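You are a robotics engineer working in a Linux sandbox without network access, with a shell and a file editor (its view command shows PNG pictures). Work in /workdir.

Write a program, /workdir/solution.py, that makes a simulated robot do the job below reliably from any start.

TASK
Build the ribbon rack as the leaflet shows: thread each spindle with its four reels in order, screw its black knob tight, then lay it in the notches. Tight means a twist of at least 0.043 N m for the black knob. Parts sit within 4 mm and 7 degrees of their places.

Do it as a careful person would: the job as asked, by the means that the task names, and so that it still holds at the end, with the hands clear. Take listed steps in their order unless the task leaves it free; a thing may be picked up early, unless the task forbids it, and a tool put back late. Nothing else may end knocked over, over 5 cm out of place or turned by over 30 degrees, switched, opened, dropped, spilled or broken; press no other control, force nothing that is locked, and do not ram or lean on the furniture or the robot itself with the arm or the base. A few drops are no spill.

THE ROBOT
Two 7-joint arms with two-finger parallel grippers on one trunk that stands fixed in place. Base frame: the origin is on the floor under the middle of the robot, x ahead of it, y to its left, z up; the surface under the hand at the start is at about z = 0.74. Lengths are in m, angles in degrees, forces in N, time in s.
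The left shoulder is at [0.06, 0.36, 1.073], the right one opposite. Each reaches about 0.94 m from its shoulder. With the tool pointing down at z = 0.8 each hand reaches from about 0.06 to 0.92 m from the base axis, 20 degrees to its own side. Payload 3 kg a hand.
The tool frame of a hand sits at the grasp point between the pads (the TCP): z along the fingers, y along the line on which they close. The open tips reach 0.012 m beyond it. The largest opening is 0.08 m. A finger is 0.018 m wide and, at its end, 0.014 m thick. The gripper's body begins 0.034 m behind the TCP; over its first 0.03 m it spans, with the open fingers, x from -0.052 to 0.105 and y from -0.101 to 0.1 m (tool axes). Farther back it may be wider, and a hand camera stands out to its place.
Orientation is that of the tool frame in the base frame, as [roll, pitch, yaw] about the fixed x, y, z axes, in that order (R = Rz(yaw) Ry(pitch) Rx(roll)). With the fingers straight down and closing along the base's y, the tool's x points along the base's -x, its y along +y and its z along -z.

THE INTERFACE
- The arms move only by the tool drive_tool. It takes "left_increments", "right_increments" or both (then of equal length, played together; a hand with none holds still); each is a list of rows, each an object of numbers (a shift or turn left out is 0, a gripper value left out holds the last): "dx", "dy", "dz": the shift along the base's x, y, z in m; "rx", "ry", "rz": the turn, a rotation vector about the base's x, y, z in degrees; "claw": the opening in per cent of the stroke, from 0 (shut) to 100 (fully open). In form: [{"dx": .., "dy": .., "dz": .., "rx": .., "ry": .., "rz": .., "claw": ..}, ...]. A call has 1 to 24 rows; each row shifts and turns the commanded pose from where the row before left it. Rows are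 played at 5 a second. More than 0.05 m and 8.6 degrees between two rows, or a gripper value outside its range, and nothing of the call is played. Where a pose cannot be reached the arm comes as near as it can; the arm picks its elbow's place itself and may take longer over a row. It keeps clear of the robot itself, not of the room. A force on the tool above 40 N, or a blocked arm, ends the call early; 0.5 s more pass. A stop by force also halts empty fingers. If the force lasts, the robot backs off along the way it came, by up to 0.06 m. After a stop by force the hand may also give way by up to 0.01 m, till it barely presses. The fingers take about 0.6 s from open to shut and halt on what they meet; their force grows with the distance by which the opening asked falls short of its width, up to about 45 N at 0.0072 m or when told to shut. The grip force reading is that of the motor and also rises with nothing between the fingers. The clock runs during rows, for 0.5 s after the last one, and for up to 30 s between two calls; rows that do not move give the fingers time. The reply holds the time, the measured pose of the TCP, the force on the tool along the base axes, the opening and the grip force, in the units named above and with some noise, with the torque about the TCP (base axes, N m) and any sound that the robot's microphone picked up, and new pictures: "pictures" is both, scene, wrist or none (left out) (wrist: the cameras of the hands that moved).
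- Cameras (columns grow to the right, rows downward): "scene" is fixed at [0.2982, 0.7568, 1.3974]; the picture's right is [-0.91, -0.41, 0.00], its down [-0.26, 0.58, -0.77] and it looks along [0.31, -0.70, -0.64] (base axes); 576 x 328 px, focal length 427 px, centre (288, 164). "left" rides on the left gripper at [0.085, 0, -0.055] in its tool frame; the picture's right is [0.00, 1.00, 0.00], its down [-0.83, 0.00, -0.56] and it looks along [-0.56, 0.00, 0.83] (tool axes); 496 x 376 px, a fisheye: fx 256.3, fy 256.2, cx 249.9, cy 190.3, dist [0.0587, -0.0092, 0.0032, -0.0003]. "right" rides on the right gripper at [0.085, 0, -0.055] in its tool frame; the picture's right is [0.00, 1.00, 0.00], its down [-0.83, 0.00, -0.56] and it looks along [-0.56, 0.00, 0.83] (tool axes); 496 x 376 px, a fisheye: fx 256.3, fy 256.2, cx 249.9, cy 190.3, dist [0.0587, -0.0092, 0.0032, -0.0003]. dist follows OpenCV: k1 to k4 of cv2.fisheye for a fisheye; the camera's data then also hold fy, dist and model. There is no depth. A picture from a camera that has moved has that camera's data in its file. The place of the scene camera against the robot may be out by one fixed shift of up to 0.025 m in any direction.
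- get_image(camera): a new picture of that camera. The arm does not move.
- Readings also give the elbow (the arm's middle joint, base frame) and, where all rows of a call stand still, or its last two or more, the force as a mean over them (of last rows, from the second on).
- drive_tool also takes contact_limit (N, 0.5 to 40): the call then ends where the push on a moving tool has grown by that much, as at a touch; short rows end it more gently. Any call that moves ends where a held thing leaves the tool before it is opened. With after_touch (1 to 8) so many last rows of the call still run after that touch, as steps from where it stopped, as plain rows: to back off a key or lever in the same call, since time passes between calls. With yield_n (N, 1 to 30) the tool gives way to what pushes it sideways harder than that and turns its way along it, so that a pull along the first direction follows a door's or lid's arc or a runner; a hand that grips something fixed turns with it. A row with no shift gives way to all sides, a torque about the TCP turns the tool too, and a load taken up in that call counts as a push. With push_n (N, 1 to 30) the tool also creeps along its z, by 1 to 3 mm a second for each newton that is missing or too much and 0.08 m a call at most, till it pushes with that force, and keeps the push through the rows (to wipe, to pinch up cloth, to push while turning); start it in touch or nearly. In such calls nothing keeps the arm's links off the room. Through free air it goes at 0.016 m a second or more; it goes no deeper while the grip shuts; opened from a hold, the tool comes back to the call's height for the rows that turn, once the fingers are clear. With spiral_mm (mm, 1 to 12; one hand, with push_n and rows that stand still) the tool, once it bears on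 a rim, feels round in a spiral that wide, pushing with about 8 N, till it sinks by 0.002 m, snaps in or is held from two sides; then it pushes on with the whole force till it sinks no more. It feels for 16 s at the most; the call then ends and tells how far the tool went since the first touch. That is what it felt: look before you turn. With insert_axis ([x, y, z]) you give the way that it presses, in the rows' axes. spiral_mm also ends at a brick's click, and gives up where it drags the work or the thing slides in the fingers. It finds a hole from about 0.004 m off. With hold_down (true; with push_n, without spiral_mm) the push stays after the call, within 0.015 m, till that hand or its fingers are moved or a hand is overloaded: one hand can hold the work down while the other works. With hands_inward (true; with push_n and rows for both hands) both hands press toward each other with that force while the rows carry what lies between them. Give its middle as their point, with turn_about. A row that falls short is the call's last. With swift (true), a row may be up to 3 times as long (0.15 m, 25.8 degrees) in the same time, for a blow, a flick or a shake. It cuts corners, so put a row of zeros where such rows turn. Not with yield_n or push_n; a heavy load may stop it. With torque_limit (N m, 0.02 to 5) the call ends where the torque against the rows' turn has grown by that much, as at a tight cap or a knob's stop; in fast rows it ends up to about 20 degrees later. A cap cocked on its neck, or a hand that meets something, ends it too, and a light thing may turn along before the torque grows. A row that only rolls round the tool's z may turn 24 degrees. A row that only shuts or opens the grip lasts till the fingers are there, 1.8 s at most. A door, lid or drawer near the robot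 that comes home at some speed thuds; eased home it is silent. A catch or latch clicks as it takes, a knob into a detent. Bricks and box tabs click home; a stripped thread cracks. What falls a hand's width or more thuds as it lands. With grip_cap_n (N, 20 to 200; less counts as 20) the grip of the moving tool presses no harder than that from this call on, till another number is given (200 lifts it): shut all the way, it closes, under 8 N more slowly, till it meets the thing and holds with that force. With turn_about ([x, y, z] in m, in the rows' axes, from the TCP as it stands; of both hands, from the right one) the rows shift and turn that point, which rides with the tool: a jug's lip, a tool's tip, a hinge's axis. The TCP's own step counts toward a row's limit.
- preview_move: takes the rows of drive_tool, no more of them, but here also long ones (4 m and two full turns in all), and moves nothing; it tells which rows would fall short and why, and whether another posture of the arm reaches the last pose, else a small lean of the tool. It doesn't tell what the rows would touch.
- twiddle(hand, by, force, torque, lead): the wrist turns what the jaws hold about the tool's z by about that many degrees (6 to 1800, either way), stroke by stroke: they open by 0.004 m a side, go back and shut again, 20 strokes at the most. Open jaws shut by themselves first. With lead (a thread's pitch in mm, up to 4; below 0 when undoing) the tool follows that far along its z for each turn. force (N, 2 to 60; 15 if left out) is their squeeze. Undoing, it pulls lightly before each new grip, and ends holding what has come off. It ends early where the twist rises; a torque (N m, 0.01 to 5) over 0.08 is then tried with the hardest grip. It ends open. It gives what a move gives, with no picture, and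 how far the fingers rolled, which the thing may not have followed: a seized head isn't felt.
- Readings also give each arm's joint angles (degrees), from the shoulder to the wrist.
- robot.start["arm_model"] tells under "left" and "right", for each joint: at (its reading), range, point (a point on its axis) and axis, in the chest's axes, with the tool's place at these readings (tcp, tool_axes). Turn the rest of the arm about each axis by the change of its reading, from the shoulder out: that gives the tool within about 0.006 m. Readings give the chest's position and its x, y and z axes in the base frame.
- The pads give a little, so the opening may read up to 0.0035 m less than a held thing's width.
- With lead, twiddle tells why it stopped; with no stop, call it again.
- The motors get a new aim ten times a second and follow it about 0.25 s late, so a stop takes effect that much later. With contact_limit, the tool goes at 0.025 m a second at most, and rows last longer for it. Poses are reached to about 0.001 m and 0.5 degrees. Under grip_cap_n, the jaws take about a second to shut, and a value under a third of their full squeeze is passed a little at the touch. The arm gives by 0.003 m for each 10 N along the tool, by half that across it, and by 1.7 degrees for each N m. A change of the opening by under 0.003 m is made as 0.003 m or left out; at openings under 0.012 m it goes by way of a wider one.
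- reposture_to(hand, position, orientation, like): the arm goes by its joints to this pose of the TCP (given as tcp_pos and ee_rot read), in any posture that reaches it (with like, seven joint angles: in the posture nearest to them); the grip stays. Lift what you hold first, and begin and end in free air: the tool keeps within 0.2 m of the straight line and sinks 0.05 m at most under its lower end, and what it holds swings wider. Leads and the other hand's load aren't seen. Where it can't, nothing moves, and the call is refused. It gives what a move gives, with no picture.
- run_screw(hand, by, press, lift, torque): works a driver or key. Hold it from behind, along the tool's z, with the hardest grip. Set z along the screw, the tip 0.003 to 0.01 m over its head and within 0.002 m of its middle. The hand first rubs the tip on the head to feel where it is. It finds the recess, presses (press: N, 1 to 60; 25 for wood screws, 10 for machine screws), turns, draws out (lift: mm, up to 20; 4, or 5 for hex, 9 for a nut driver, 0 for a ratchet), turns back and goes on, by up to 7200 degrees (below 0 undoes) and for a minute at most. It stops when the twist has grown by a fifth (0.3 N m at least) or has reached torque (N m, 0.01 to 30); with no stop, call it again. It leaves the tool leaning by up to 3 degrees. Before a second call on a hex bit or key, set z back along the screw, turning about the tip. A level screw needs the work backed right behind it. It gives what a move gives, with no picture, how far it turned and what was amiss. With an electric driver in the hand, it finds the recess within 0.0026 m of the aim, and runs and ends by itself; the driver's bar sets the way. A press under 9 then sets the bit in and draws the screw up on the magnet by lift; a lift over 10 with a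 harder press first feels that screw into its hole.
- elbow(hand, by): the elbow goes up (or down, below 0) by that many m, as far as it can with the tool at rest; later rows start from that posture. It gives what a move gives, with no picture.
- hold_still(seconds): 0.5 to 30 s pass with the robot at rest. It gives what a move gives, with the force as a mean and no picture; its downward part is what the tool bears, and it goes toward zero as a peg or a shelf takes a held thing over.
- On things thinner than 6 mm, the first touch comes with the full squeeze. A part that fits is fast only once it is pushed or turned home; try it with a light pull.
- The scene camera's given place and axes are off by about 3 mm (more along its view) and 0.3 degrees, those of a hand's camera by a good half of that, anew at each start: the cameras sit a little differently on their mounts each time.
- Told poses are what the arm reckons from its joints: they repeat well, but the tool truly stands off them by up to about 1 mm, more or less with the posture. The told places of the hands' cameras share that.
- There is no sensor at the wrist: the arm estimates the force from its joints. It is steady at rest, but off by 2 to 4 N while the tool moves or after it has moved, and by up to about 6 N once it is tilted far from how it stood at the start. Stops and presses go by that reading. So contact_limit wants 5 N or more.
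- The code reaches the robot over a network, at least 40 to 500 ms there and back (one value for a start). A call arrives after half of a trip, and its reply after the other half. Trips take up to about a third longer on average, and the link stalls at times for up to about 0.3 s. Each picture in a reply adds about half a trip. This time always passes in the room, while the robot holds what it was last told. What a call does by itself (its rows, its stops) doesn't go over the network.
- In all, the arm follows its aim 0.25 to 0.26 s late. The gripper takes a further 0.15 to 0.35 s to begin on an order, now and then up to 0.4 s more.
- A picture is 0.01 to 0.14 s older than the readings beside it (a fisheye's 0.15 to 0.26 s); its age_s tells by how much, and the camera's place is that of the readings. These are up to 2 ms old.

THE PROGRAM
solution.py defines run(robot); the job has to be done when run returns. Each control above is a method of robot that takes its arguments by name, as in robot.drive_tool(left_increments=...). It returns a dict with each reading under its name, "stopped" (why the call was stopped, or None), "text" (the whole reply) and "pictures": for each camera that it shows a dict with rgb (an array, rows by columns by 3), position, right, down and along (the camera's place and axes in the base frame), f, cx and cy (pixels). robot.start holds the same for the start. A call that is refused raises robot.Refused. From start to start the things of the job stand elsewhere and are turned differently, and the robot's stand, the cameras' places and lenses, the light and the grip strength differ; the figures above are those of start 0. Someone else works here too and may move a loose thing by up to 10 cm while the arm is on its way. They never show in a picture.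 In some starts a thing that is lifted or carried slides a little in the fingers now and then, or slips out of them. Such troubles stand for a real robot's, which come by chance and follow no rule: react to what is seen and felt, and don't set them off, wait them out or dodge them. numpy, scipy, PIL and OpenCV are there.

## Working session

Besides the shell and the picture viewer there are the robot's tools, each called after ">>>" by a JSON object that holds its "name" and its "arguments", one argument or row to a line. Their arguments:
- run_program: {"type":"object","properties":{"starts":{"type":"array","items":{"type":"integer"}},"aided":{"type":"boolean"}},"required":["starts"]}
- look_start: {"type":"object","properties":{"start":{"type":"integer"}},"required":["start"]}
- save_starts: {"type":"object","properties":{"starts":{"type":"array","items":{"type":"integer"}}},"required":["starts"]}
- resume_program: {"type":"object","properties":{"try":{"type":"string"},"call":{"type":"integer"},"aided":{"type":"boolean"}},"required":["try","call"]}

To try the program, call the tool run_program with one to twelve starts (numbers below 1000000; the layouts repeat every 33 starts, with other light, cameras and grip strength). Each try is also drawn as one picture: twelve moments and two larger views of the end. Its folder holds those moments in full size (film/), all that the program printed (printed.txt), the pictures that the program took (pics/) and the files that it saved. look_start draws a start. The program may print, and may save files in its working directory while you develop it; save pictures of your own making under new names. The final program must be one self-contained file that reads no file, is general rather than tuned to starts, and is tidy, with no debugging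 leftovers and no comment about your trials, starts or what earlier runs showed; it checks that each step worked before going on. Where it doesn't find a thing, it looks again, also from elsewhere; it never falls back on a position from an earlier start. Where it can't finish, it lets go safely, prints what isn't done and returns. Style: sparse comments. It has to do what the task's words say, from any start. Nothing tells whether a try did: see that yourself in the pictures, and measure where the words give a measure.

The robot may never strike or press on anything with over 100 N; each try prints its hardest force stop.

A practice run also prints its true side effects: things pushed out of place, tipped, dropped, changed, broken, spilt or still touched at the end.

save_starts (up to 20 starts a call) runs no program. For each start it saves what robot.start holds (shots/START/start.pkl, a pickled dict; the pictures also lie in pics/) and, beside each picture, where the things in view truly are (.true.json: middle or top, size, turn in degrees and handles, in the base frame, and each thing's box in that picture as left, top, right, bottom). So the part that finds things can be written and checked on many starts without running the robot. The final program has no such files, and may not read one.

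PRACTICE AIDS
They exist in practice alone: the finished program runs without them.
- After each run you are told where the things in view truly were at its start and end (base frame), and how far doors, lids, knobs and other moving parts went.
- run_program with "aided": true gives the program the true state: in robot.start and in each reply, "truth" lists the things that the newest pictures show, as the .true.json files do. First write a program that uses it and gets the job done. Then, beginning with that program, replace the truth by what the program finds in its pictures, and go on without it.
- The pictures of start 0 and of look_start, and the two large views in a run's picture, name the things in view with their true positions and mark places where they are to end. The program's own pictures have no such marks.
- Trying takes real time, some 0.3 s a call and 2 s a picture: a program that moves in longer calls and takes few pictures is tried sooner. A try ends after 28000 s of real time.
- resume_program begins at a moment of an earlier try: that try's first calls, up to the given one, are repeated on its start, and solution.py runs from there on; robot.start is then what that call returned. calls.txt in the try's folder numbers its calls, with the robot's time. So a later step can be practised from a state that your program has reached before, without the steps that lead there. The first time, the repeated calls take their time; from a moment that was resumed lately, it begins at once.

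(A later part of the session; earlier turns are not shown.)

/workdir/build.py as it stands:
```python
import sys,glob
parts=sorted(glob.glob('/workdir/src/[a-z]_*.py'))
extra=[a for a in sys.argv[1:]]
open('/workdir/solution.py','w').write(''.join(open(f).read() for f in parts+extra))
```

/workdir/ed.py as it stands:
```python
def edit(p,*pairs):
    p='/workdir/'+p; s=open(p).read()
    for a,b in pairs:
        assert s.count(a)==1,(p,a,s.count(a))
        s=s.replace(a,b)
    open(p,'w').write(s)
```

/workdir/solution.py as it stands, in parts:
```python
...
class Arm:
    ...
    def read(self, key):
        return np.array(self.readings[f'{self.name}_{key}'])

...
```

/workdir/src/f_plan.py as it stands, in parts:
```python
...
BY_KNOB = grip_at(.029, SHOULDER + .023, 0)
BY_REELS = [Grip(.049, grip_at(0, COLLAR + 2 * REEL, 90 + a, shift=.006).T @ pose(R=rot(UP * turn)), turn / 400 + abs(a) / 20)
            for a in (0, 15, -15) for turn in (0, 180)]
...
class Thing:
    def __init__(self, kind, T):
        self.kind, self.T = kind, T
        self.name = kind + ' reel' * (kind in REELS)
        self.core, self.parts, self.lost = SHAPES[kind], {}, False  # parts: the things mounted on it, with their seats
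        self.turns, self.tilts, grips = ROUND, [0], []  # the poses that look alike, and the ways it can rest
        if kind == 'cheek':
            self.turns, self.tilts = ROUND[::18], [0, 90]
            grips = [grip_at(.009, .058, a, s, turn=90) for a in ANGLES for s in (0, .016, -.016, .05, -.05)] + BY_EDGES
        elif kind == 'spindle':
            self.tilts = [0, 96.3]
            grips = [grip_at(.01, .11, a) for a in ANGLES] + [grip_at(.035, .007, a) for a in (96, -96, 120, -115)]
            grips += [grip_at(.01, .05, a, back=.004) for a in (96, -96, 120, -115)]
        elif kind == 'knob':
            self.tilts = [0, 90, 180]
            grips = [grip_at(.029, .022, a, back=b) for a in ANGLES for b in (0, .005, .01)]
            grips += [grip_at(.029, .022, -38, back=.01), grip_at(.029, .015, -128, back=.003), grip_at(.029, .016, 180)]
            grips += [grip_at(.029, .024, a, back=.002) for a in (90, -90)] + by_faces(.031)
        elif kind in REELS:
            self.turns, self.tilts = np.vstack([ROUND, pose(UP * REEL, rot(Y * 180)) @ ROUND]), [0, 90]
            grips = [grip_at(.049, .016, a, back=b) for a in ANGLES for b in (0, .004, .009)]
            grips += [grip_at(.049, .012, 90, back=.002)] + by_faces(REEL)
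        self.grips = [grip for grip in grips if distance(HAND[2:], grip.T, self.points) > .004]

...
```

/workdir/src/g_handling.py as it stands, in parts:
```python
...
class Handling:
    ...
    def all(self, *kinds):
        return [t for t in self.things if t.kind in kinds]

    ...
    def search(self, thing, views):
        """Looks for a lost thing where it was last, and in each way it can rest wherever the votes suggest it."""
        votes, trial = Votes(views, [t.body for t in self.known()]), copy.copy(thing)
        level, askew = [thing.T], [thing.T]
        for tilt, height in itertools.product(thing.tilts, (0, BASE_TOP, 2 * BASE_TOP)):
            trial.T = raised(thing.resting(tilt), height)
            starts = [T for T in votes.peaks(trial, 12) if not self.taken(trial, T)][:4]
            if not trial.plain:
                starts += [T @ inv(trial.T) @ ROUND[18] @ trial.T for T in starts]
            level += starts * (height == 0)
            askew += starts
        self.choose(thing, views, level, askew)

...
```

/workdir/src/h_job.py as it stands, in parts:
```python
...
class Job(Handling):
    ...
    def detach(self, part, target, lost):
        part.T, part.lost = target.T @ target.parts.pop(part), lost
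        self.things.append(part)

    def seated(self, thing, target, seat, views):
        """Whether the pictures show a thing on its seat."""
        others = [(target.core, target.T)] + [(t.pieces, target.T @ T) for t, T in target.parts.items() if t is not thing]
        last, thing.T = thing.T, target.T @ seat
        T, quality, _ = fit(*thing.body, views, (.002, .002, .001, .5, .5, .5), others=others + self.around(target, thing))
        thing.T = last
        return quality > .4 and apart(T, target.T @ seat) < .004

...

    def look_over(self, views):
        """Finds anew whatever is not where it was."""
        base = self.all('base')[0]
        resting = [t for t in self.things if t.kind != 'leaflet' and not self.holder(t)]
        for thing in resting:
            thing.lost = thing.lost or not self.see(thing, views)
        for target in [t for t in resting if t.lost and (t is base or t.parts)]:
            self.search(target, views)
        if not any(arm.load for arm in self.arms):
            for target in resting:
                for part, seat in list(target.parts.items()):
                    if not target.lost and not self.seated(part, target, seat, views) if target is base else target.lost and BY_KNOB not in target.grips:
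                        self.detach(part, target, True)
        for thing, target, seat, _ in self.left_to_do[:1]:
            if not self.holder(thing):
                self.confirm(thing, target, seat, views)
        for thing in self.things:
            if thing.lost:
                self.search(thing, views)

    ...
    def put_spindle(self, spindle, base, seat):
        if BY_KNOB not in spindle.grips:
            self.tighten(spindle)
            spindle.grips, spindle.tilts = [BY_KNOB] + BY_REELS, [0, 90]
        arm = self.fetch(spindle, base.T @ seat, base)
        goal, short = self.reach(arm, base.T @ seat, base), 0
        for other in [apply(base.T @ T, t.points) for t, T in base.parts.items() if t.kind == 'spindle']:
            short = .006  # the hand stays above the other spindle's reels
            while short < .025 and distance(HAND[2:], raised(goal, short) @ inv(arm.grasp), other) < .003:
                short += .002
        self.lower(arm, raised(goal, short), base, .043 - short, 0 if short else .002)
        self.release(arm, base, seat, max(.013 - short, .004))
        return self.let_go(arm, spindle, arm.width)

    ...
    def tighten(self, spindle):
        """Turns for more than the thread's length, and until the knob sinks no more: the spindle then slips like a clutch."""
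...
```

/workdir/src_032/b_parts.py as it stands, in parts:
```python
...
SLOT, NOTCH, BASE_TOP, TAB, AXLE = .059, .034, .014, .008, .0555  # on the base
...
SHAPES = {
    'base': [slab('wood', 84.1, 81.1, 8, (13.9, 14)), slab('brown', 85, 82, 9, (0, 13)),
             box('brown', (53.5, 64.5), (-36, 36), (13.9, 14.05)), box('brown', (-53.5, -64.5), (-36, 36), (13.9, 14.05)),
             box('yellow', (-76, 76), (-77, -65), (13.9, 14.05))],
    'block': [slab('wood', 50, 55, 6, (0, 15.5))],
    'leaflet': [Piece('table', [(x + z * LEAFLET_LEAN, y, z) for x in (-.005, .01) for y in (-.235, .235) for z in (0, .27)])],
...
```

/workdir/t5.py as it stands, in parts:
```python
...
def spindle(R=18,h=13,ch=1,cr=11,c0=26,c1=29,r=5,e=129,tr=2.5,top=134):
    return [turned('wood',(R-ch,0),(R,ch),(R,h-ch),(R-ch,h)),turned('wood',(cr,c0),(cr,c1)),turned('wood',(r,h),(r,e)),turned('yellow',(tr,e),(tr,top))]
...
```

```bash
cd /workdir && cat src/c_vision.py; cat rep.py
```

```text
# ---------------------------------------------------------------- vision

def log_colour(rgb):
    r, g, b = np.moveaxis(np.log(rgb + 4), -1, 0)
    return np.stack([(r + g + b) / 3, r - g, g - b], -1)


def cast(origin, rays, scene):
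    """Depth and tint of the first hit of each ray in a list of (pieces, pose); the tint is -1 for none."""
    depth, tint = np.full(len(rays), np.inf), np.full(len(rays), -1)
    for pieces, T in scene:
        o, d = apply(inv(T), origin), rays @ T[:3, :3]
        for piece in pieces:
            t = piece.entry(o, d)
            tint[t < depth] = TINT_INDEX[piece.tint]
            depth = np.minimum(depth, t)
    return depth, tint


class Camera:
    """A hand's fisheye: its mount, the error of its arm's readings and the table's colour in it."""

    def __init__(self):
        self.mount, self.offset = CAMERA, np.zeros(3)
        self.table = None


class View:
    def __init__(self, camera, picture, told, width, held=()):
        self.camera, self.told, self.width, self.held = camera, told, width, list(held)
        self.rgb = np.float32(picture['rgb'])
        self.size = np.array(self.rgb.shape[1::-1])
        self.focal, self.centre = np.array([picture['f'], picture['fy']]), np.array([picture['cx'], picture['cy']]) - .5
        self.lens = np.r_[np.array(picture['dist'])[::-1], 1]
        self.grid = np.stack(np.meshgrid(*(np.arange(2, n, 4) for n in self.size)), -1)
        self.free = cv2.dilate(np.uint8(self.sketch(self.hand + self.held) >= 0), np.ones((3, 3))) == 0
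        self.table = self.table_colour(self.rays(self.grid[self.free]), self.rgb[2::4, 2::4][self.free])

    def sketch(self, scene):
        """The tints that a scene would show at every fourth pixel."""
        return cast(self.origin, self.rays(self.grid.reshape(-1, 2)), scene)[1].reshape(self.grid.shape[:2])

    def table_colour(self, rays, rgb):
        spot = self.origin + rays * ((self.origin[2] - TABLE) / np.maximum(-rays[:, 2], 1e-3))[:, None]
        colour = log_colour(rgb[(abs(spot[:, 0] - .69) < .19) & (abs(spot[:, 1]) < .6)])
        if self.camera.table is None:
            self.camera.table = np.median(colour, 0)
        grey = colour[norm(colour[:, 1:] - self.camera.table[1:], axis=1) < .1]
        if len(grey) > 200:
            self.camera.table = np.r_[np.percentile(grey[:, 0], 60), self.camera.table[1:]]
        return np.float32(self.camera.table)

    @property
    def tool(self):
        return pose(self.camera.offset) @ self.told

    @property
    def hand(self):
        return [(PALM, self.tool)] + [(FINGER, self.tool @ pose(Y * s * self.width / 2, np.diag([s, s, 1]))) for s in (1, -1)]

    @property
    def place(self):
        return self.tool @ self.camera.mount

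    @property
    def origin(self):
        return self.place[:3, 3]

    def project(self, points):
        q = apply(inv(self.place), points)
        r = np.hypot(q[..., 0], q[..., 1]) + 1e-12
        t = np.minimum(np.arctan2(r, q[..., 2]), 1.6)
        return self.centre + self.focal * q[..., :2] * (t * np.polyval(self.lens, t * t) / r)[..., None]

    def rays(self, pixels):
        q = (pixels - self.centre) / self.focal
        t = r = norm(q, axis=-1, keepdims=True) + 1e-12
        for _ in range(5):
            t = r / np.polyval(self.lens, t * t)
        return np.concatenate([q * np.sin(t) / r, np.cos(t)], -1) @ self.place[:3, :3].T

    def shows(self, pixels):
        return (abs(pixels - self.size / 2) < self.size / 2 - 4).all(-1) & (norm(pixels - self.centre, axis=-1) < 285)

    def likeness(self, rgb):
        """The share of each tint in each colour."""
        colour = log_colour(rgb) - self.table
        miss = sum(((colour[..., i, None] - TINT_MEAN[:, i]) / TINT_SPREAD[:, i]) ** 2 for i in range(3))
        weight = (1 + miss / 6) ** -4.5
        return weight / weight.sum(-1, keepdims=True)

    def outline(self, pieces, T, others):
        """Points on the visible outline of a part, their normals in the picture and the tints inside and outside."""
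        eye = apply(inv(T), self.origin)
        found = []
        for piece in [p for p in pieces if p.tint != 'table']:
            along = unit(piece.centre - eye)
            right = unit(np.cross(along, [.3, .5, .81]))
            d = piece.points - eye
            flat = d @ np.array([right, np.cross(along, right)]).T / np.maximum(d @ along, 1e-4)[:, None]
            loop = piece.points[cv2.convexHull(np.float32(flat), returnPoints=False)[:, 0]]
            edges = np.roll(loop, -1, 0) - loop
            pixels = self.project(apply(T, loop))
            ends = np.cumsum(np.r_[0, norm(np.roll(pixels, -1, 0) - pixels, axis=1) + 1e-9])
            at = np.interp(np.arange(1, ends[-1], max(2.5, ends[-1] / 120)), ends, np.arange(len(ends)))
            i = np.minimum(at.astype(int), len(loop) - 1)
            found.append(np.c_[loop[i] + edges[i] * (at - i)[:, None], unit(edges[i]), np.full(len(i), TINT_INDEX[piece.tint])])
        found = np.vstack(found)
        points, inner = found[:, :3], found[:, 6].astype(int)
        pixels = self.project(apply(T, points))
        normals = unit(self.project(apply(T, points + 1e-4 * found[:, 3:6])) - pixels)[:, ::-1] * [1, -1]
        probes = pixels + normals * np.array([-.8, .8, 2.5])[:, None, None]
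        rays = self.rays(probes.reshape(-1, 2))
        depth, tint = (a.reshape(3, -1) for a in cast(self.origin, rays, [(pieces, T)] + others + self.held))
        hand = cast(self.origin, rays, self.hand)[0].reshape(3, -1)
        own = norm(points - eye, axis=1)
        keep = (tint[0] == inner) & (tint[1] != inner) & (tint[2] != inner) & self.shows(pixels)
        keep &= (depth[1:].min(0) > own * .96) & (hand.min(0) > own + .025) & (depth[0] > own * .88)
        return points[keep], normals[keep], inner[keep], tint[1, keep]

    def edges(self, pixels, normals, inner, reach):
        """Where along each normal the inner tint ends, in pixels, and how plainly."""
        steps = np.arange(-reach - 3, reach + 4)
        path = np.float32(pixels[:, None] + normals[:, None] * steps[:, None])
        across = np.float32(normals[:, None, ::-1] * [1, -1])
        rgb = sum(cv2.remap(self.rgb, path + k * across, None, cv2.INTER_LINEAR, borderMode=cv2.BORDER_REPLICATE) for k in (-1, 0, 1)) / 3
        n = np.arange(len(pixels))
        like = self.likeness(rgb)
        like[..., 1] += like[..., 0]
        like = like[n, :, inner]
        colour = log_colour(rgb) * [.6, 1, 1]
        plain = np.maximum(like[:, :-6] + like[:, 1:-5] - like[:, 5:-1] - like[:, 6:], 0) / 2
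        slope = norm(colour[:, 4:-2] - colour[:, 2:-4], axis=-1)
        best = np.argmax((plain + .02) * slope / (1 + (steps[3:-3] / (reach + 1)) ** 2), 1)
        window = rgb[n[:, None], best[:, None] + np.arange(7)]
        middle = window.mean(1, keepdims=True) + 4
        linear = (window / middle) @ np.array([[.2, 1, 0], [.2, -1, 1], [.2, 0, -1]])
        drops = -np.diff(linear, axis=1)
        drops = np.maximum((drops * drops[:, 1:5].sum(1, keepdims=True)).sum(-1), 0)
        drops = np.maximum(drops - .3 * drops.max(1, keepdims=True), 1e-12)
        return best - reach + drops @ np.arange(-2.5, 3) / drops.sum(1), plain[n, best]


def fit(pieces, T, views, slack, frame=None, others=(), reaches=(9, 5, 3, 3)):
    """Lays a part's outline on the pictures. slack: how far it may shift (m) and turn (degrees) in the frame's axes.
    Gives the pose, the share of the outline that was found and the number of its points in sight."""
    frame = pose(T[:3, 3]) if frame is None else frame
    slack, local = np.array(slack, float), inv(frame) @ T
    free = np.flatnonzero(slack)
    state, quality = np.zeros(6), 0.

    def placed(s):
        return frame @ nudge(s * slack) @ local

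    for reach in reaches:
        marks = []
        for view in views:
            points, normals, inner, _ = view.outline(pieces, placed(state), list(others))
            if len(points):
                pixels = view.project(apply(placed(state), points))
                coarse = np.hypot(.9, .08 / norm(apply(placed(state), points) - view.origin, axis=1))
                shift, plain = view.edges(pixels, normals, inner, round(reach * coarse.mean()))
                marks.append((view, points, normals / coarse[:, None], ((pixels * normals).sum(1) + shift) / coarse, plain))
        if not marks:
            return T, 0., 0

        def misses(s):
            moved_to = placed(s)
            return np.concatenate([(v.project(apply(moved_to, p)) * n).sum(1) - at for v, p, n, at, _ in marks])

        trust = np.minimum(np.concatenate([m[4] for m in marks]) / .4, 1)
        miss = misses(state)
        J = np.array([(misses(state + np.eye(6)[i] * .01) - miss) / .01 for i in free]).T.reshape(len(miss), -1)
        step = np.zeros(len(free))
        for scale in np.geomspace(reach, reach / 5, 6):
            w = trust / (1 + ((miss + J @ step) / scale) ** 2) ** 2
            step = -np.linalg.solve(J.T * w @ J + np.eye(len(free)) * 3, J.T @ (w * miss) + state[free] * 3)
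        state[free] += step
        quality = (trust / (1 + ((miss + J @ step) / 1.3) ** 4)).sum() / (len(miss) + 5)
    return placed(state), quality, len(miss)
import sys,re,glob,pickle,numpy as np
# compact report of a run: rep.py NNN [start...]
ORDER='red orange yellow green teal blue purple pink'.split()
def check(truth):
    b=[t for t in truth if 'base' in t['name']]
    if not b: return 'no base'
    b=b[0]; a=np.radians(b['yaw']); R=np.array([[np.cos(a),np.sin(a),0],[-np.sin(a),np.cos(a),0],[0,0,1]]); out={}
    for t in truth:
        p=R@(np.array(t['centre'])-[*b['centre'][:2],0])*1e3; w=t['name'].split()
        if w[-1]=='reel': i=ORDER.index(w[0]); g=[(-36+24*(i%4),-34 if i<4 else 34,795.5)]
        elif w[-1]=='cheek': g=[(s*59,0,781) for s in(1,-1)]
        elif w[-1]=='knob': g=[(65.5,s*34,795.5) for s in(1,-1)]
        elif w[-1]=='spindle': g=[(-12,s*34,795.5) for s in(1,-1)]
        else: continue
        out.setdefault(w[-1],[]).append(min((p-x for x in np.array(g)),key=np.linalg.norm))
    return ' '.join(f'{k}x{len(v)} {np.array(v)[np.abs(v).argmax(0),range(3)].round(1)}' for k,v in out.items())
if __name__=='__main__':
  for d in sorted(glob.glob(f'/workdir/runs/{sys.argv[1]}_start*'),key=lambda d:int(d.split('start')[1])):
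    if sys.argv[2:] and d.split('start')[1] not in sys.argv[2:]: continue
    try: Ls=[l.rstrip() for l in open(d+'/printed.txt') if l.strip()]
    except FileNotFoundError: continue
    print('==',d.split('/')[-1]); rel=[]; n=0
    for i,l in enumerate(Ls):
        q=re.search(r' q (\d\.\d\d)',l); e=re.search(r'err \[(.*)\]',l); m=re.search(r'moved \[(.*?)\]',l); dz=re.search(r'dz (\S+)',l)
        s=re.search(r'stroke .*\] (\S+) spindle (\S+) j7',l)
        if s: rel.append(float(s.group(1))-float(s.group(2)))
        if 'pick spindle' in l and len(rel)>3: print('  turns',(-np.diff(rel)+20)%360//1-20); rel=[]
        big=lambda x,t: x and np.abs(np.array(x.group(1).split(),float)).max()>t
        odd=(q and float(q.group(1))<.53 and 'False' not in l) or big(e,2.6) or big(m,4.9) or (dz and abs(float(dz.group(1)))>2.2)
        if odd or not l.lstrip().startswith(('[','#')) or 'heard' in l or 'stopped' in l or ' search ' in l:
            n+=1
            if n<22 or i>len(Ls)-4: print(re.sub(r' +',' ',l.strip())[:170])
    try: print('  end',check(pickle.load(open(d+'/log.pkl','rb'))[-1]['truth'] or []))
    except FileNotFoundError: pass
```

```bash
cd /workdir && cat ed.py && cat > /tmp/e1.py <<'EOF'
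from ed import edit
edit('src/f_plan.py',
("""        self.core, self.parts, self.lost = SHAPES[kind], {}, False  # parts: the things mounted on it, with their seats
""","""        self.core, self.parts = SHAPES[kind], {}  # parts: the things mounted on it, with their seats
        self.lost = self.tight = False
"""))
edit('src/g_handling.py',
("""        level, askew = [thing.T], [thing.T]
        for tilt, height in itertools.product(thing.tilts, (0, BASE_TOP, 2 * BASE_TOP)):
""","""        level, askew = [thing.T], [thing.T]
        tilts = [0] if thing.parts and not thing.tight else thing.tilts
        for tilt, height in itertools.product(tilts, (0, BASE_TOP, 2 * BASE_TOP)):
"""))
edit('src/h_job.py',
("""        for target in [t for t in resting if t.lost and (t is base or t.parts)]:
            self.search(target, views)
        if not any(arm.load for arm in self.arms):
            for target in resting:
                for part, seat in list(target.parts.items()):
                    if not target.lost and not self.seated(part, target, seat, views) if target is base else target.lost and BY_KNOB not in target.grips:
                        self.detach(part, target, True)
""","""        for target in resting:
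            if target.lost and (target.kind == 'base' or target.parts):
                self.search(target, views)
        if not any(arm.load for arm in self.arms):
            for target in resting:
                for part in list(target.parts):
                    if self.came_off(part, target, views):
                        self.detach(part, target, True)
"""),
("""        base = self.all('base')[0]
        resting = [t""","""        resting = [t"""),
("""    def look_over(self, views):
""","""    def came_off(self, part, target, views):
        if target.kind == 'base':
            return not target.lost and not self.seated(part, target, target.parts[part], views)
        return target.lost and not target.tight

    def look_over(self, views):
"""),
("""        if BY_KNOB not in spindle.grips:
            self.tighten(spindle)
            spindle.grips, spindle.tilts = [BY_KNOB] + BY_REELS, [0, 90]
""","""        if not spindle.tight:
            self.tighten(spindle)
            spindle.tight, spindle.grips, spindle.tilts = True, [BY_KNOB] + BY_REELS, [0, 90]
"""))
EOF
PYTHONPATH=. python3 /tmp/e1.py && grep -n "BY_KNOB" src/*.py t21.py t23.py dev.py mkcases.py t9.py; awk 'length>130{print FILENAME": "FNR": "length}' src/*.py
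```

```text
def edit(p,*pairs):
    p='/workdir/'+p; s=open(p).read()
    for a,b in pairs:
        assert s.count(a)==1,(p,a,s.count(a))
        s=s.replace(a,b)
    open(p,'w').write(s)
src/f_plan.py:62:BY_KNOB = grip_at(.029, SHOULDER + .023, 0)
src/h_job.py:194:            spindle.tight, spindle.grips, spindle.tilts = True, [BY_KNOB] + BY_REELS, [0, 90]
src/h_job.py:254:        grip, heights = BY_KNOB, []
src/b_parts.py: 40: 134
src/b_parts.py: 58: 139
src/b_parts.py: 64: 133
src/c_vision.py: 128: 138
src/d_search.py: 79: 135
src/e_arm.py: 141: 132
src/e_arm.py: 144: 147
src/f_plan.py: 178: 133
src/g_handling.py: 175: 136
src/h_job.py: 82: 136
src/h_job.py: 142: 131
src/h_job.py: 187: 141
src/h_job.py: 244: 139
```

```bash
cd /workdir && python3 build.py hooks.py ex20.py && python3 -c "import ast;ast.parse(open('solution.py').read())"
```

```text
(no output)
```

>>> {"name": "run_program", "arguments": {
  "starts": [33,46,49,52,56,57,58,59],
  "aided": true
}}

```text
start 33: the program ran to its end; ended at 1246 s after 788 calls; force stops 0; side effects: none; picture: runs/033_start33/film.png
truly, at the start (base frame, m): rack base middle [0.616, 0.216, 0.747], turned 8.0 degrees; notched cheek middle [0.749, 0.45, 0.783], turned -95.0 degrees; notched cheek middle [0.744, 0.397, 0.783], turned -95.0 degrees; wooden spindle middle [0.766, 0.084, 0.807], turned 10.0 degrees; red ribbon reel middle [0.762, -0.127, 0.752], turned -57.0 degrees; orange ribbon reel middle [0.743, -0.049, 0.752], turned 87.0 degrees; yellow ribbon reel middle [0.499, 0.046, 0.752], turned -175.0 degrees; green ribbon reel middle [0.648, 0.059, 0.752], turned 41.0 degrees; wooden spindle middle [0.566, 0.35, 0.807], turned 152.0 degrees; teal ribbon reel middle [0.574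, -0.043, 0.752], turned 148.0 degrees; blue ribbon reel middle [0.526, -0.175, 0.752], turned 7.0 degrees; purple ribbon reel middle [0.829, 0.17, 0.752], turned -45.0 degrees; pink ribbon reel middle [0.671, -0.14, 0.752], turned -145.0 degrees; black knob middle [0.799, 0.258, 0.755], turned -168.0 degrees; black knob middle [0.497, 0.381, 0.755], turned -86.0 degrees; cheek block middle [0.747, 0.424, 0.748], turned -95.0 degrees
truly, at the end (base frame, m): rack base middle [0.616, 0.216, 0.747], turned 8.0 degrees; notched cheek middle [0.675, 0.224, 0.781], turned 8.0 degrees; notched cheek middle [0.557, 0.208, 0.781], turned -172.0 degrees; wooden spindle middle [0.608, 0.18, 0.796], turned 98.0 degrees; red ribbon reel middle [0.583, 0.177, 0.795], turned -82.0 degrees; orange ribbon reel middle [0.61, 0.18, 0.795], turned -82.0 degrees; yellow ribbon reel middle [0.634, 0.184, 0.795], turned -82.0 degrees; green ribbon reel middle [0.657, 0.187, 0.795], turned 98.0 degrees; wooden spindle middle [0.599, 0.248, 0.796], turned -82.0 degrees; teal ribbon reel middle [0.574, 0.245, 0.795], turned -82.0 degrees; blue ribbon reel middle [0.601, 0.248, 0.795], turned 97.0 degrees; purple ribbon reel middle [0.624, 0.251, 0.795], turned 98.0 degrees; pink ribbon reel middle [0.649, 0.255, 0.795], turned -83.0 degrees; black knob middle [0.685, 0.191, 0.796], turned -82.0 degrees; black knob middle [0.676, 0.258, 0.796], turned 98.0 degrees; cheek block middle [0.747, 0.424, 0.748], turned -95.0 degrees

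start 46: the program ran to its end; ended at 1364 s after 864 calls; force stops 0; side effects: none; picture: runs/033_start46/film.png
truly, at the start (base frame, m): rack base middle [0.659, 0.104, 0.747], turned 85.0 degrees; notched cheek middle [0.695, 0.323, 0.783], turned -96.0 degrees; notched cheek middle [0.69, 0.269, 0.783], turned -96.0 degrees; wooden spindle middle [0.569, 0.428, 0.807], turned -53.0 degrees; red ribbon reel middle [0.614, -0.058, 0.752], turned -73.0 degrees; orange ribbon reel middle [0.56, -0.174, 0.752], turned 20.0 degrees; yellow ribbon reel middle [0.695, -0.158, 0.752], turned -148.0 degrees; green ribbon reel middle [0.502, 0.244, 0.752], turned -177.0 degrees; wooden spindle middle [0.505, 0.503, 0.807], turned 161.0 degrees; teal ribbon reel middle [0.831, -0.189, 0.752], turned -111.0 degrees; blue ribbon reel middle [0.698, -0.071, 0.752], turned 69.0 degrees; purple ribbon reel middle [0.816, -0.064, 0.752], turned -51.0 degrees; pink ribbon reel middle [0.825, 0.102, 0.752], turned 126.0 degrees; black knob middle [0.503, 0.162, 0.755], turned -88.0 degrees; black knob middle [0.821, 0.324, 0.755], turned -34.0 degrees; cheek block middle [0.692, 0.296, 0.748], turned -96.0 degrees
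truly, at the end (base frame, m): rack base middle [0.659, 0.104, 0.747], turned 85.0 degrees; notched cheek middle [0.654, 0.045, 0.781], turned -95.0 degrees; notched cheek middle [0.664, 0.163, 0.781], turned 85.0 degrees; wooden spindle middle [0.692, 0.089, 0.796], turned 175.0 degrees; red ribbon reel middle [0.69, 0.063, 0.795], turned 175.0 degrees; orange ribbon reel middle [0.693, 0.09, 0.795], turned -5.0 degrees; yellow ribbon reel middle [0.694, 0.114, 0.795], turned 175.0 degrees; green ribbon reel middle [0.696, 0.138, 0.795], turned -5.0 degrees; wooden spindle middle [0.624, 0.094, 0.796], turned -5.0 degrees; teal ribbon reel middle [0.622, 0.068, 0.795], turned 175.0 degrees; blue ribbon reel middle [0.624, 0.095, 0.795], turned -5.0 degrees; purple ribbon reel middle [0.626, 0.119, 0.795], turned -5.0 degrees; pink ribbon reel middle [0.628, 0.143, 0.795], turned 175.0 degrees; black knob middle [0.699, 0.166, 0.796], turned 175.0 degrees; black knob middle [0.63, 0.171, 0.796], turned -5.0 degrees

start 49: the program ran to its end; ended at 1974 s after 1222 calls; force stops 0; side effects: none; picture: runs/033_start49/film.png
truly, at the start (base frame, m): rack base middle [0.689, 0.118, 0.747], turned -69.0 degrees; notched cheek middle [0.838, 0.337, 0.783], turned -100.0 degrees; notched cheek middle [0.829, 0.284, 0.783], turned -100.0 degrees; wooden spindle middle [0.595, 0.27, 0.807], turned 10.0 degrees; red ribbon reel middle [0.741, -0.304, 0.752], turned -142.0 degrees; orange ribbon reel middle [0.591, -0.126, 0.752], turned 29.0 degrees; yellow ribbon reel middle [0.533, 0.027, 0.752], turned 92.0 degrees; green ribbon reel middle [0.85, 0.025, 0.752], turned 89.0 degrees; wooden spindle middle [0.535, 0.15, 0.807], turned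 -158.0 degrees; teal ribbon reel middle [0.68, -0.158, 0.752], turned 168.0 degrees; blue ribbon reel middle [0.716, -0.063, 0.752], turned -57.0 degrees; purple ribbon reel middle [0.847, -0.127, 0.752], turned -85.0 degrees; pink ribbon reel middle [0.567, -0.256, 0.752], turned -93.0 degrees; black knob middle [0.567, 0.351, 0.755], turned -106.0 degrees; black knob middle [0.661, 0.33, 0.755], turned 106.0 degrees; cheek block middle [0.833, 0.31, 0.748], turned -100.0 degrees
truly, at the end (base frame, m): rack base middle [0.69, 0.118, 0.747], turned -69.0 degrees; notched cheek middle [0.669, 0.173, 0.781], turned 110.0 degrees; notched cheek middle [0.711, 0.063, 0.781], turned 110.0 degrees; wooden spindle middle [0.717, 0.142, 0.796], turned 21.0 degrees; red ribbon reel middle [0.645, 0.14, 0.795], turned 21.0 degrees; orange ribbon reel middle [0.654, 0.117, 0.795], turned 20.0 degrees; yellow ribbon reel middle [0.663, 0.094, 0.795], turned -159.0 degrees; green ribbon reel middle [0.671, 0.07, 0.795], turned -158.0 degrees; wooden spindle middle [0.654, 0.116, 0.796], turned 21.0 degrees; teal ribbon reel middle [0.708, 0.165, 0.795], turned -159.0 degrees; blue ribbon reel middle [0.717, 0.142, 0.795], turned -159.0 degrees; purple ribbon reel middle [0.726, 0.118, 0.795], turned 21.0 degrees; pink ribbon reel middle [0.735, 0.095, 0.795], turned 21.0 degrees; black knob middle [0.681, 0.044, 0.796], turned -159.0 degrees; black knob middle [0.744, 0.07, 0.796], turned -159.0 degrees

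start 52: the program ran to its end; ended at 1431 s after 853 calls; force stops 0; side effects: none; picture: runs/033_start52/film.png
truly, at the start (base frame, m): rack base middle [0.773, 0.073, 0.747], turned 11.0 degrees; notched cheek middle [0.729, 0.357, 0.783], turned -95.0 degrees; notched cheek middle [0.724, 0.303, 0.783], turned -95.0 degrees; wooden spindle middle [0.573, 0.005, 0.807], turned -41.0 degrees; red ribbon reel middle [0.681, -0.08, 0.752], turned 138.0 degrees; orange ribbon reel middle [0.832, -0.279, 0.752], turned -178.0 degrees; yellow ribbon reel middle [0.865, -0.072, 0.752], turned 87.0 degrees; green ribbon reel middle [0.589, 0.128, 0.752], turned 12.0 degrees; wooden spindle middle [0.682, 0.215, 0.807], turned 178.0 degrees; teal ribbon reel middle [0.612, -0.277, 0.752], turned 4.0 degrees; blue ribbon reel middle [0.584, -0.075, 0.752], turned -65.0 degrees; purple ribbon reel middle [0.724, -0.229, 0.752], turned -14.0 degrees; pink ribbon reel middle [0.863, -0.165, 0.752], turned 96.0 degrees; black knob middle [0.58, 0.067, 0.755], turned 92.0 degrees; black knob middle [0.558, 0.23, 0.755], turned 132.0 degrees; cheek block middle [0.727, 0.33, 0.748], turned -95.0 degrees
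truly, at the end (base frame, m): rack base middle [0.772, 0.073, 0.747], turned 10.0 degrees; notched cheek middle [0.835, 0.081, 0.786], turned -170.0 degrees; notched cheek middle [0.719, 0.071, 0.789], turned -171.0 degrees; wooden spindle middle [0.776, 0.038, 0.815], turned -82.0 degrees; red ribbon reel middle [0.751, 0.034, 0.818], turned 99.0 degrees; orange ribbon reel middle [0.775, 0.038, 0.814], turned -72.0 degrees; yellow ribbon reel middle [0.799, 0.042, 0.81], turned 98.0 degrees; green ribbon reel middle [0.824, 0.047, 0.807], turned 109.0 degrees; wooden spindle middle [0.682, 0.215, 0.807], turned 178.0 degrees; teal ribbon reel middle [0.612, -0.277, 0.752], turned 4.0 degrees; blue ribbon reel middle [0.584, -0.075, 0.752], turned -65.0 degrees; purple ribbon reel middle [0.724, -0.229, 0.752], turned -14.0 degrees; pink ribbon reel middle [0.863, -0.165, 0.752], turned 96.0 degrees; black knob middle [0.58, 0.067, 0.755], turned 92.0 degrees; black knob middle [0.851, 0.051, 0.803], turned 68.0 degrees

start 56: the program ran to its end; ended at 554 s after 337 calls; force stops 0; side effects: none; picture: runs/033_start56/film.png
truly, at the start (base frame, m): rack base middle [0.8, -0.004, 0.747], turned 115.0 degrees; notched cheek middle [0.831, 0.237, 0.783], turned -90.0 degrees; notched cheek middle [0.831, 0.183, 0.783], turned -90.0 degrees; wooden spindle middle [0.677, 0.276, 0.807], turned 138.0 degrees; red ribbon reel middle [0.859, -0.277, 0.752], turned -58.0 degrees; orange ribbon reel middle [0.7, -0.291, 0.752], turned 100.0 degrees; yellow ribbon reel middle [0.573, -0.019, 0.752], turned 106.0 degrees; green ribbon reel middle [0.8, -0.374, 0.752], turned -150.0 degrees; wooden spindle middle [0.626, 0.052, 0.807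], turned -78.0 degrees; teal ribbon reel middle [0.679, -0.375, 0.752], turned -146.0 degrees; blue ribbon reel middle [0.551, 0.086, 0.752], turned 152.0 degrees; purple ribbon reel middle [0.609, -0.209, 0.752], turned 175.0 degrees; pink ribbon reel middle [0.783, -0.18, 0.752], turned -22.0 degrees; black knob middle [0.615, 0.22, 0.755], turned -161.0 degrees; black knob middle [0.721, 0.204, 0.755], turned -34.0 degrees; cheek block middle [0.831, 0.21, 0.748], turned -90.0 degrees
truly, at the end (base frame, m): rack base middle [0.8, -0.004, 0.747], turned 115.0 degrees; notched cheek middle [0.774, 0.049, 0.781], turned -64.0 degrees; notched cheek middle [0.825, -0.057, 0.781], turned -65.0 degrees; wooden spindle middle [0.677, 0.276, 0.807], turned 138.0 degrees; red ribbon reel middle [0.829, -0.202, 0.765], turned -124.0 degrees; orange ribbon reel middle [0.7, -0.291, 0.752], turned 100.0 degrees; yellow ribbon reel middle [0.573, -0.019, 0.752], turned 106.0 degrees; green ribbon reel middle [0.8, -0.374, 0.752], turned -150.0 degrees; wooden spindle middle [0.631, 0.131, 0.807], turned -69.0 degrees; teal ribbon reel middle [0.679, -0.375, 0.752], turned -146.0 degrees; blue ribbon reel middle [0.551, 0.086, 0.752], turned 152.0 degrees; purple ribbon reel middle [0.609, -0.209, 0.752], turned 175.0 degrees; pink ribbon reel middle [0.697, -0.151, 0.752], turned -21.0 degrees; black knob middle [0.615, 0.22, 0.755], turned -161.0 degrees; black knob middle [0.721, 0.204, 0.755], turned -34.0 degrees

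start 57: the program ran to its end; ended at 1693 s after 1091 calls; force stops 0; side effects: none; picture: runs/033_start57/film.png
truly, at the start (base frame, m): rack base middle [0.641, -0.014, 0.747], turned 176.0 degrees; notched cheek middle [0.776, 0.196, 0.783], turned -103.0 degrees; notched cheek middle [0.764, 0.143, 0.783], turned -103.0 degrees; wooden spindle middle [0.666, 0.254, 0.807], turned -165.0 degrees; red ribbon reel middle [0.66, -0.304, 0.752], turned -127.0 degrees; orange ribbon reel middle [0.717, -0.39, 0.752], turned 16.0 degrees; yellow ribbon reel middle [0.797, 0.032, 0.752], turned 165.0 degrees; green ribbon reel middle [0.711, -0.176, 0.752], turned -62.0 degrees; wooden spindle middle [0.61, 0.112, 0.807], turned -13.0 degrees; teal ribbon reel middle [0.51, -0.266, 0.752], turned 81.0 degrees; blue ribbon reel middle [0.533, -0.455, 0.752], turned -148.0 degrees; purple ribbon reel middle [0.569, -0.176, 0.752], turned -54.0 degrees; pink ribbon reel middle [0.812, -0.255, 0.752], turned -55.0 degrees; black knob middle [0.509, 0.02, 0.755], turned 133.0 degrees; black knob middle [0.568, 0.21, 0.755], turned -8.0 degrees; cheek block middle [0.77, 0.169, 0.748], turned -103.0 degrees
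truly, at the end (base frame, m): rack base middle [0.641, -0.014, 0.747], turned 176.0 degrees; notched cheek middle [0.699, -0.019, 0.781], turned 176.0 degrees; notched cheek middle [0.621, -0.385, 0.775], turned -180.0 degrees; wooden spindle middle [0.668, 0.32, 0.807], turned -164.0 degrees; red ribbon reel middle [0.66, -0.304, 0.752], turned -127.0 degrees; orange ribbon reel middle [0.717, -0.39, 0.752], turned 16.0 degrees; yellow ribbon reel middle [0.797, 0.032, 0.752], turned 165.0 degrees; green ribbon reel middle [0.711, -0.176, 0.752], turned -62.0 degrees; wooden spindle middle [0.781, 0.28, 0.807], turned -7.0 degrees; teal ribbon reel middle [0.51, -0.266, 0.752], turned 81.0 degrees; blue ribbon reel middle [0.533, -0.455, 0.752], turned -148.0 degrees; purple ribbon reel middle [0.569, -0.176, 0.752], turned -54.0 degrees; pink ribbon reel middle [0.812, -0.255, 0.752], turned -55.0 degrees; black knob middle [0.509, 0.02, 0.755], turned 133.0 degrees; black knob middle [0.568, 0.21, 0.755], turned -8.0 degrees

start 58: the program ran to its end; ended at 1969 s after 903 calls; force stops 0; side effects: none; picture: runs/033_start58/film.png
truly, at the start (base frame, m): rack base middle [0.686, 0.166, 0.747], turned -86.0 degrees; notched cheek middle [0.759, 0.36, 0.783], turned -91.0 degrees; notched cheek middle [0.759, 0.306, 0.783], turned -91.0 degrees; wooden spindle middle [0.519, 0.364, 0.807], turned 98.0 degrees; red ribbon reel middle [0.541, -0.168, 0.752], turned -90.0 degrees; orange ribbon reel middle [0.748, 0.005, 0.752], turned 49.0 degrees; yellow ribbon reel middle [0.511, -0.011, 0.752], turned 4.0 degrees; green ribbon reel middle [0.535, 0.193, 0.752], turned 72.0 degrees; wooden spindle middle [0.656, 0.323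, 0.807], turned -48.0 degrees; teal ribbon reel middle [0.642, -0.173, 0.752], turned -59.0 degrees; blue ribbon reel middle [0.621, -0.014, 0.752], turned 49.0 degrees; purple ribbon reel middle [0.737, -0.129, 0.752], turned 60.0 degrees; pink ribbon reel middle [0.824, 0.203, 0.752], turned 97.0 degrees; black knob middle [0.742, 0.423, 0.755], turned 49.0 degrees; black knob middle [0.855, 0.371, 0.755], turned -91.0 degrees; cheek block middle [0.759, 0.333, 0.748], turned -91.0 degrees
truly, at the end (base frame, m): rack base middle [0.686, 0.166, 0.747], turned -86.0 degrees; notched cheek middle [0.689, 0.107, 0.781], turned -86.0 degrees; notched cheek middle [0.682, 0.225, 0.781], turned -86.0 degrees; wooden spindle middle [0.519, 0.364, 0.807], turned 98.0 degrees; red ribbon reel middle [0.66, -0.09, 0.781], turned -178.0 degrees; orange ribbon reel middle [0.66, -0.09, 0.805], turned 41.0 degrees; yellow ribbon reel middle [0.661, -0.09, 0.829], turned 13.0 degrees; green ribbon reel middle [0.661, -0.09, 0.853], turned -16.0 degrees; wooden spindle middle [0.661, -0.089, 0.807], turned -78.0 degrees; teal ribbon reel middle [0.642, -0.173, 0.752], turned -59.0 degrees; blue ribbon reel middle [0.721, -0.228, 0.752], turned -162.0 degrees; purple ribbon reel middle [0.737, -0.129, 0.752], turned 60.0 degrees; pink ribbon reel middle [0.824, 0.203, 0.752], turned 97.0 degrees; black knob middle [0.654, 0.059, 0.755], turned 18.0 degrees; black knob middle [0.855, 0.371, 0.755], turned -91.0 degrees

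start 59: the program ran to its end; ended at 1804 s after 1091 calls; force stops 0; side effects: rack knob on the floor; picture: runs/033_start59/film.png
truly, at the start (base frame, m): rack base middle [0.662, 0.095, 0.747], turned 169.0 degrees; notched cheek middle [0.764, 0.335, 0.783], turned -93.0 degrees; notched cheek middle [0.761, 0.281, 0.783], turned -93.0 degrees; wooden spindle middle [0.834, 0.08, 0.807], turned 34.0 degrees; red ribbon reel middle [0.821, -0.059, 0.752], turned 61.0 degrees; orange ribbon reel middle [0.555, -0.243, 0.752], turned -92.0 degrees; yellow ribbon reel middle [0.658, -0.244, 0.752], turned -88.0 degrees; green ribbon reel middle [0.813, 0.157, 0.752], turned -154.0 degrees; wooden spindle middle [0.72, 0.452, 0.807], turned -180.0 degrees; teal ribbon reel middle [0.671, -0.059, 0.752], turned -74.0 degrees; blue ribbon reel middle [0.575, -0.098, 0.752], turned 82.0 degrees; purple ribbon reel middle [0.695, -0.149, 0.752], turned -149.0 degrees; pink ribbon reel middle [0.514, 0.082, 0.752], turned 43.0 degrees; black knob middle [0.663, 0.254, 0.755], turned 127.0 degrees; black knob middle [0.507, 0.211, 0.755], turned -18.0 degrees; cheek block middle [0.763, 0.308, 0.748], turned -93.0 degrees
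truly, at the end (base frame, m): rack base middle [0.662, 0.095, 0.747], turned 169.0 degrees; notched cheek middle [0.604, 0.105, 0.781], turned 169.0 degrees; notched cheek middle [0.72, 0.084, 0.781], turned 169.0 degrees; wooden spindle middle [0.61, -0.171, 0.807], turned -27.0 degrees; red ribbon reel middle [0.609, -0.17, 0.781], turned 80.0 degrees; orange ribbon reel middle [0.609, -0.171, 0.805], turned -42.0 degrees; yellow ribbon reel middle [0.609, -0.171, 0.829], turned -167.0 degrees; green ribbon reel middle [0.609, -0.171, 0.853], turned -114.0 degrees; wooden spindle middle [0.72, 0.452, 0.807], turned -180.0 degrees; teal ribbon reel middle [0.671, -0.059, 0.752], turned -74.0 degrees; blue ribbon reel middle [0.574, -0.101, 0.752], turned 86.0 degrees; purple ribbon reel middle [0.695, -0.149, 0.752], turned -149.0 degrees; pink ribbon reel middle [0.514, 0.082, 0.752], turned 43.0 degrees; black knob middle [0.615, 0.205, 0.755], turned 151.0 degrees
```

```bash
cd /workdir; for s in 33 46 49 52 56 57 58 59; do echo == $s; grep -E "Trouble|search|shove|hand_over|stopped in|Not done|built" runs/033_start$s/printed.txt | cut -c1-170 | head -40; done
```

```text
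== 33
   [88] drive_tool travel/move/drive ['stopped in row 12 (left hand): the held thing left the tool; the commanded pose is now the measured one']
Trouble: the cheek slipped out.
[143] #33 t219 search cheek lost False [0.7131 0.2973 0.757 ] tilt 88 err [-0.3  0.6 -0. ]
[175] #37 t289 hand_over done
[458] #82 t737 hand_over done
[759] #129 t1204 hand_over done
The rack is built.
== 46
Trouble: TEST dropped the cheek (0 parts) at [0.664 0.162 0.794] row 4.
[127] #29 t197 search cheek lost False [0.6678 0.1902 0.7456] tilt 76 err [-0.5 -1.1  0.3]
[136] #29 t242 shove cheek [0.5908 0.2295 0.7705] -> [0.7308 0.2295 0.7705]
Trouble: the cheek had to be pushed.
[197] #43 t329 search cheek lost False [0.7953 0.1787 0.7445] tilt 90 err [-0.2 -0.6  0.5]
[231] #47 t406 hand_over done
[538] #96 t868 hand_over done
[834] #143 t1319 hand_over done
The rack is built.
== 49
Trouble: TEST dropped the cheek (0 parts) at [0.709 0.063 0.794] row 18.
[130] #29 t210 search cheek lost False [0.7368 0.1057 0.7534] tilt 0 err [-0.3  0.  -0.6]
Trouble: TEST dropped the front knob (0 parts) at [ 0.58  -0.05   0.914] row 15.
[383] #78 t574 search knob lost False [0.5831 0.2    0.771 ] tilt 180 err [-0.9 -0.   0.5]
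Trouble: no grip reaches the front knob.
Trouble: the front knob is not where it was.
[562] #114 t890 search knob lost False [0.762  0.5507 0.7548] tilt 90 err [-1.   0.2 -0.2]
Trouble: TEST dropped the front spindle (5 parts) at [0.68  0.09  0.907] row 9.
[787] #149 t1272 search spindle lost False [ 0.466  -0.1678  0.7651] tilt 90 err [-1.7  0.7  1.1]
Trouble: TEST dropped the back spindle (0 parts) at [0.62  0.336 0.843] row 2.
[886] #170 t1444 search spindle lost False [0.6545 0.4149 0.7592] tilt 96 err [-0.3 -0.  -0.1]
[922] #174 t1515 hand_over done
[1194] #216 t1937 hand_over done
The rack is built.
== 52
Trouble: TEST dropped the cheek (0 parts) at [0.719 0.209 0.902] row 5.
[125] #29 t212 search cheek lost False [0.5697 0.3085 0.74  ] tilt 0 
Trouble: the cheek catches on its way down.
Trouble: TEST dropped the cheek (0 parts) at [0.831 0.084 0.794] row 0.
[528] #99 t854 hand_over done
Trouble: the front spindle has moved in the fingers.
Trouble: the front spindle has moved in the fingers.
Trouble: the front spindle catches on its way down.
Trouble: the base is not where it was.
[692] #135 t1106 search base lost False [0.7715 0.0723 0.74  ] tilt 0 err [-0.5 -0.7 -0. ]
Trouble: the base is not where it was.
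[723] #143 t1164 search base lost False [0.7716 0.072  0.74  ] tilt 0 err [-0.4 -1.  -0. ]
Trouble: the base is not where it was.
[751] #151 t1220 search base lost False [0.7715 0.0724 0.74  ] tilt 0 err [-0.5 -0.6 -0. ]
Trouble: the base is not where it was.
[779] #159 t1278 search base lost False [0.7716 0.0723 0.74  ] tilt 0 err [-0.4 -0.7 -0. ]
Trouble: the base is not where it was.
[807] #167 t1332 search base lost False [0.7716 0.0721 0.74  ] tilt 0 err [-0.4 -0.9 -0. ]
Trouble: the base is not where it was.
[841] #175 t1397 search base lost False [0.7714 0.0726 0.74  ] tilt 0 err [-0.6 -0.4 -0. ]
Trouble: the base is not where it was.
Not done: the front spindle is not on the base; the teal reel is not on the back spindle; the blue reel is not on the back spindle; the purple reel is not on the back spi
== 56
Trouble: TEST dropped the red reel (0 parts) at [ 0.762 -0.108  0.915] row 7.
[221] #45 t346 search red lost False [ 0.8179 -0.1951  0.7651] tilt 90 err [-1.4 -0.   0.1]
Trouble: the fingers met something beside the red reel.
[293] #60 t482 search pink lost False [ 0.6962 -0.1515  0.74  ] tilt 0 err [-0.8 -0.5  0. ]
Trouble: the right arm fell short.
Trouble: the right arm fell short.
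Trouble: the right arm fell short.
Trouble: the right arm fell short.
Trouble: the right arm fell short.
Trouble: the right arm fell short.
Trouble: the right arm fell short.
Trouble: the right arm fell short.
Not done: the red reel is not on the front spindle; the orange reel is not on the front spindle; the yellow reel is not on the front spindle; the green reel is not on the
== 57
Trouble: TEST dropped the cheek (0 parts) at [0.734 0.08  0.841] row 6.
[124] #29 t202 search cheek lost False [0.7117 0.1115 0.7419] tilt 35 err [ 0.2  0.3 -0.6]
Trouble: TEST dropped the back spindle (0 parts) at [0.67  0.32  0.783] row 4.
[201] #45 t334 search spindle lost False [0.6676 0.3195 0.74  ] tilt 0 err [-0.4 -0.5 -0. ]
Trouble: the cheek is not between the fingers.
[274] #60 t459 search cheek lost False [0.7047 0.0667 0.7447] tilt 76 err [-0.4  0.3  0.1]
   [288] drive_tool travel/move/drive ['stopped in row 4 (left hand): the held thing left the tool; the commanded pose is now the measured one']
Trouble: the front spindle slipped out.
[347] #76 t588 search spindle lost False [0.6097 0.1114 0.74  ] tilt 0 err [-0.3  0.4 -0. ]
[399] #84 t686 shove cheek [0.7887 0.0847 0.755 ] -> [0.6825 0.1132 0.755 ]
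Trouble: the cheek had to be pushed.
[456] #98 t772 search cheek lost False [0.602  0.0788 0.7445] tilt 90 err [ 0.3 -0.3  0.5]
[465] #98 t813 shove cheek [0.5285 0.0754 0.755 ] -> [0.5718 0.1004 0.755 ]
Trouble: the cheek had to be pushed.
[522] #112 t898 search cheek lost False [0.628  0.0941 0.7445] tilt 90 err [-0.5 -0.2  0.5]
[553] #116 t970 hand_over done
Trouble: TEST dropped the cheek (0 parts) at [ 0.581 -0.009  0.842] row 7.
[633] #134 t1085 search cheek lost False [0.6174 0.1662 0.74  ] tilt 0 err [-0.6  0.2  0. ]
Trouble: the cheek catches on its way down.
Trouble: the cheek catches on its way down.
Trouble: the cheek catches on its way down.
Trouble: the cheek catches on its way down.
Trouble: the cheek catches on its way down.
Trouble: the cheek catches on its way down.
Trouble: the cheek catches on its way down.
Trouble: the cheek catches on its way down.
Trouble: the cheek catches on its way down.
Not done: the cheek is not on the base; the red reel is not on the front spindle; the orange reel is not on the front spindle; the yellow reel is not on the front spindle
== 58
Trouble: the red reel is not where it was.
[191] #40 t358 search red lost False [ 0.5483 -0.0955  0.74  ] tilt 0 err [-0.7 -0.5  0. ]
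Trouble: TEST dropped the front knob (0 parts) at [ 0.66  -0.089  0.914] row 17.
[378] #80 t695 search knob lost False [0.6484 0.0727 0.7548] tilt 90 err [-0.1 -0.8 -0.2]
Trouble: no grip reaches the front knob.
Trouble: no grip reaches the front knob.
Trouble: no grip reaches the front knob.
Trouble: no grip reaches the front knob.
Trouble: no grip reaches the front knob.
Trouble: no grip reaches the front knob.
Trouble: no grip reaches the front knob.
Trouble: no grip reaches the front knob.
Trouble: no grip reaches the front knob.
Not done: the front knob is not on the front spindle; the front spindle is not on the base; the teal reel is not on the back spindle; the blue reel is not on the back spi
== 59
Trouble: TEST dropped the cheek (0 parts) at [0.666 0.195 0.841] row 8.
[121] #29 t205 search knob lost False [0.6143 0.2052 0.771 ] tilt 180 err [-0.7  0.2  0.5]
[121] #29 t205 search cheek lost False [0.6061 0.2323 0.7445] tilt 90 err [0.1 0.4 0.5]
Trouble: the right arm fell short.
[198] #42 t359 hand_over done
   [222] drive_tool travel/move/drive ['stopped in row 4 (left hand): the held thing left the tool; the commanded pose is now the measured one']
Trouble: the cheek slipped out.
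[281] #60 t487 search cheek lost False [0.7662 0.2819 0.752 ] tilt 5 err [-0.1  0.7 -1.1]
   [391] drive_tool travel/move/drive ['stopped in row 4 (right hand): the held thing left the tool; the commanded pose is now the measured one']
Trouble: the yellow reel slipped out.
[454] #94 t749 search yellow lost False [ 0.66   -0.2418  0.74  ] tilt 0 err [-0.   0.2  0. ]
Trouble: TEST dropped the front knob (0 parts) at [ 0.599 -0.132  0.914] row 11.
[585] #120 t956 search knob lost True [ 0.5993 -0.1319  0.9137] tilt 0 err [ -15.7 -337.   174.2]
Trouble: the front knob is not to be found.
[647] #134 t1059 search knob lost True [ 0.5993 -0.1319  0.9137] tilt 0 err [ -15.7 -337.   174.2]
Trouble: the front knob is not to be found.
[707] #148 t1160 search knob lost True [ 0.5993 -0.1319  0.9137] tilt 0 err [ -15.7 -337.   174.2]
Trouble: the front knob is not to be found.
[767] #162 t1258 search knob lost True [ 0.5993 -0.1319  0.9137] tilt 0 err [ -15.7 -337.   174.2]
Trouble: the front knob is not to be found.
[833] #176 t1370 search knob lost True [ 0.5993 -0.1319  0.9137] tilt 0 err [ -15.7 -337.   174.2]
Trouble: the front knob is not to be found.
[896] #190 t1474 search knob lost True [ 0.5993 -0.1319  0.9137] tilt 0 err [ -15.7 -337.   174.2]
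Trouble: the front knob is not to be found.
[958] #204 t1575 search knob lost True [ 0.5993 -0.1319  0.9137] tilt 0 err [ -15.7 -337.   174.2]
Trouble: the front knob is not to be found.
[1022] #218 t1682 search knob lost True [ 0.5993 -0.1319  0.9137] tilt 0 err [ -15.7 -337.   174.2]
Trouble: the front knob is not to be found.
[1087] #232 t1787 search knob lost True [ 0.5993 -0.1319  0.9137] tilt 0 err [ -15.7 -337.   174.2]
Trouble: the front knob is not to be found.
Not done: the front knob is not on the front spindle; the front spindle is not on the base; the teal reel is not on the back spindle; the blue reel is not on the back spi
```

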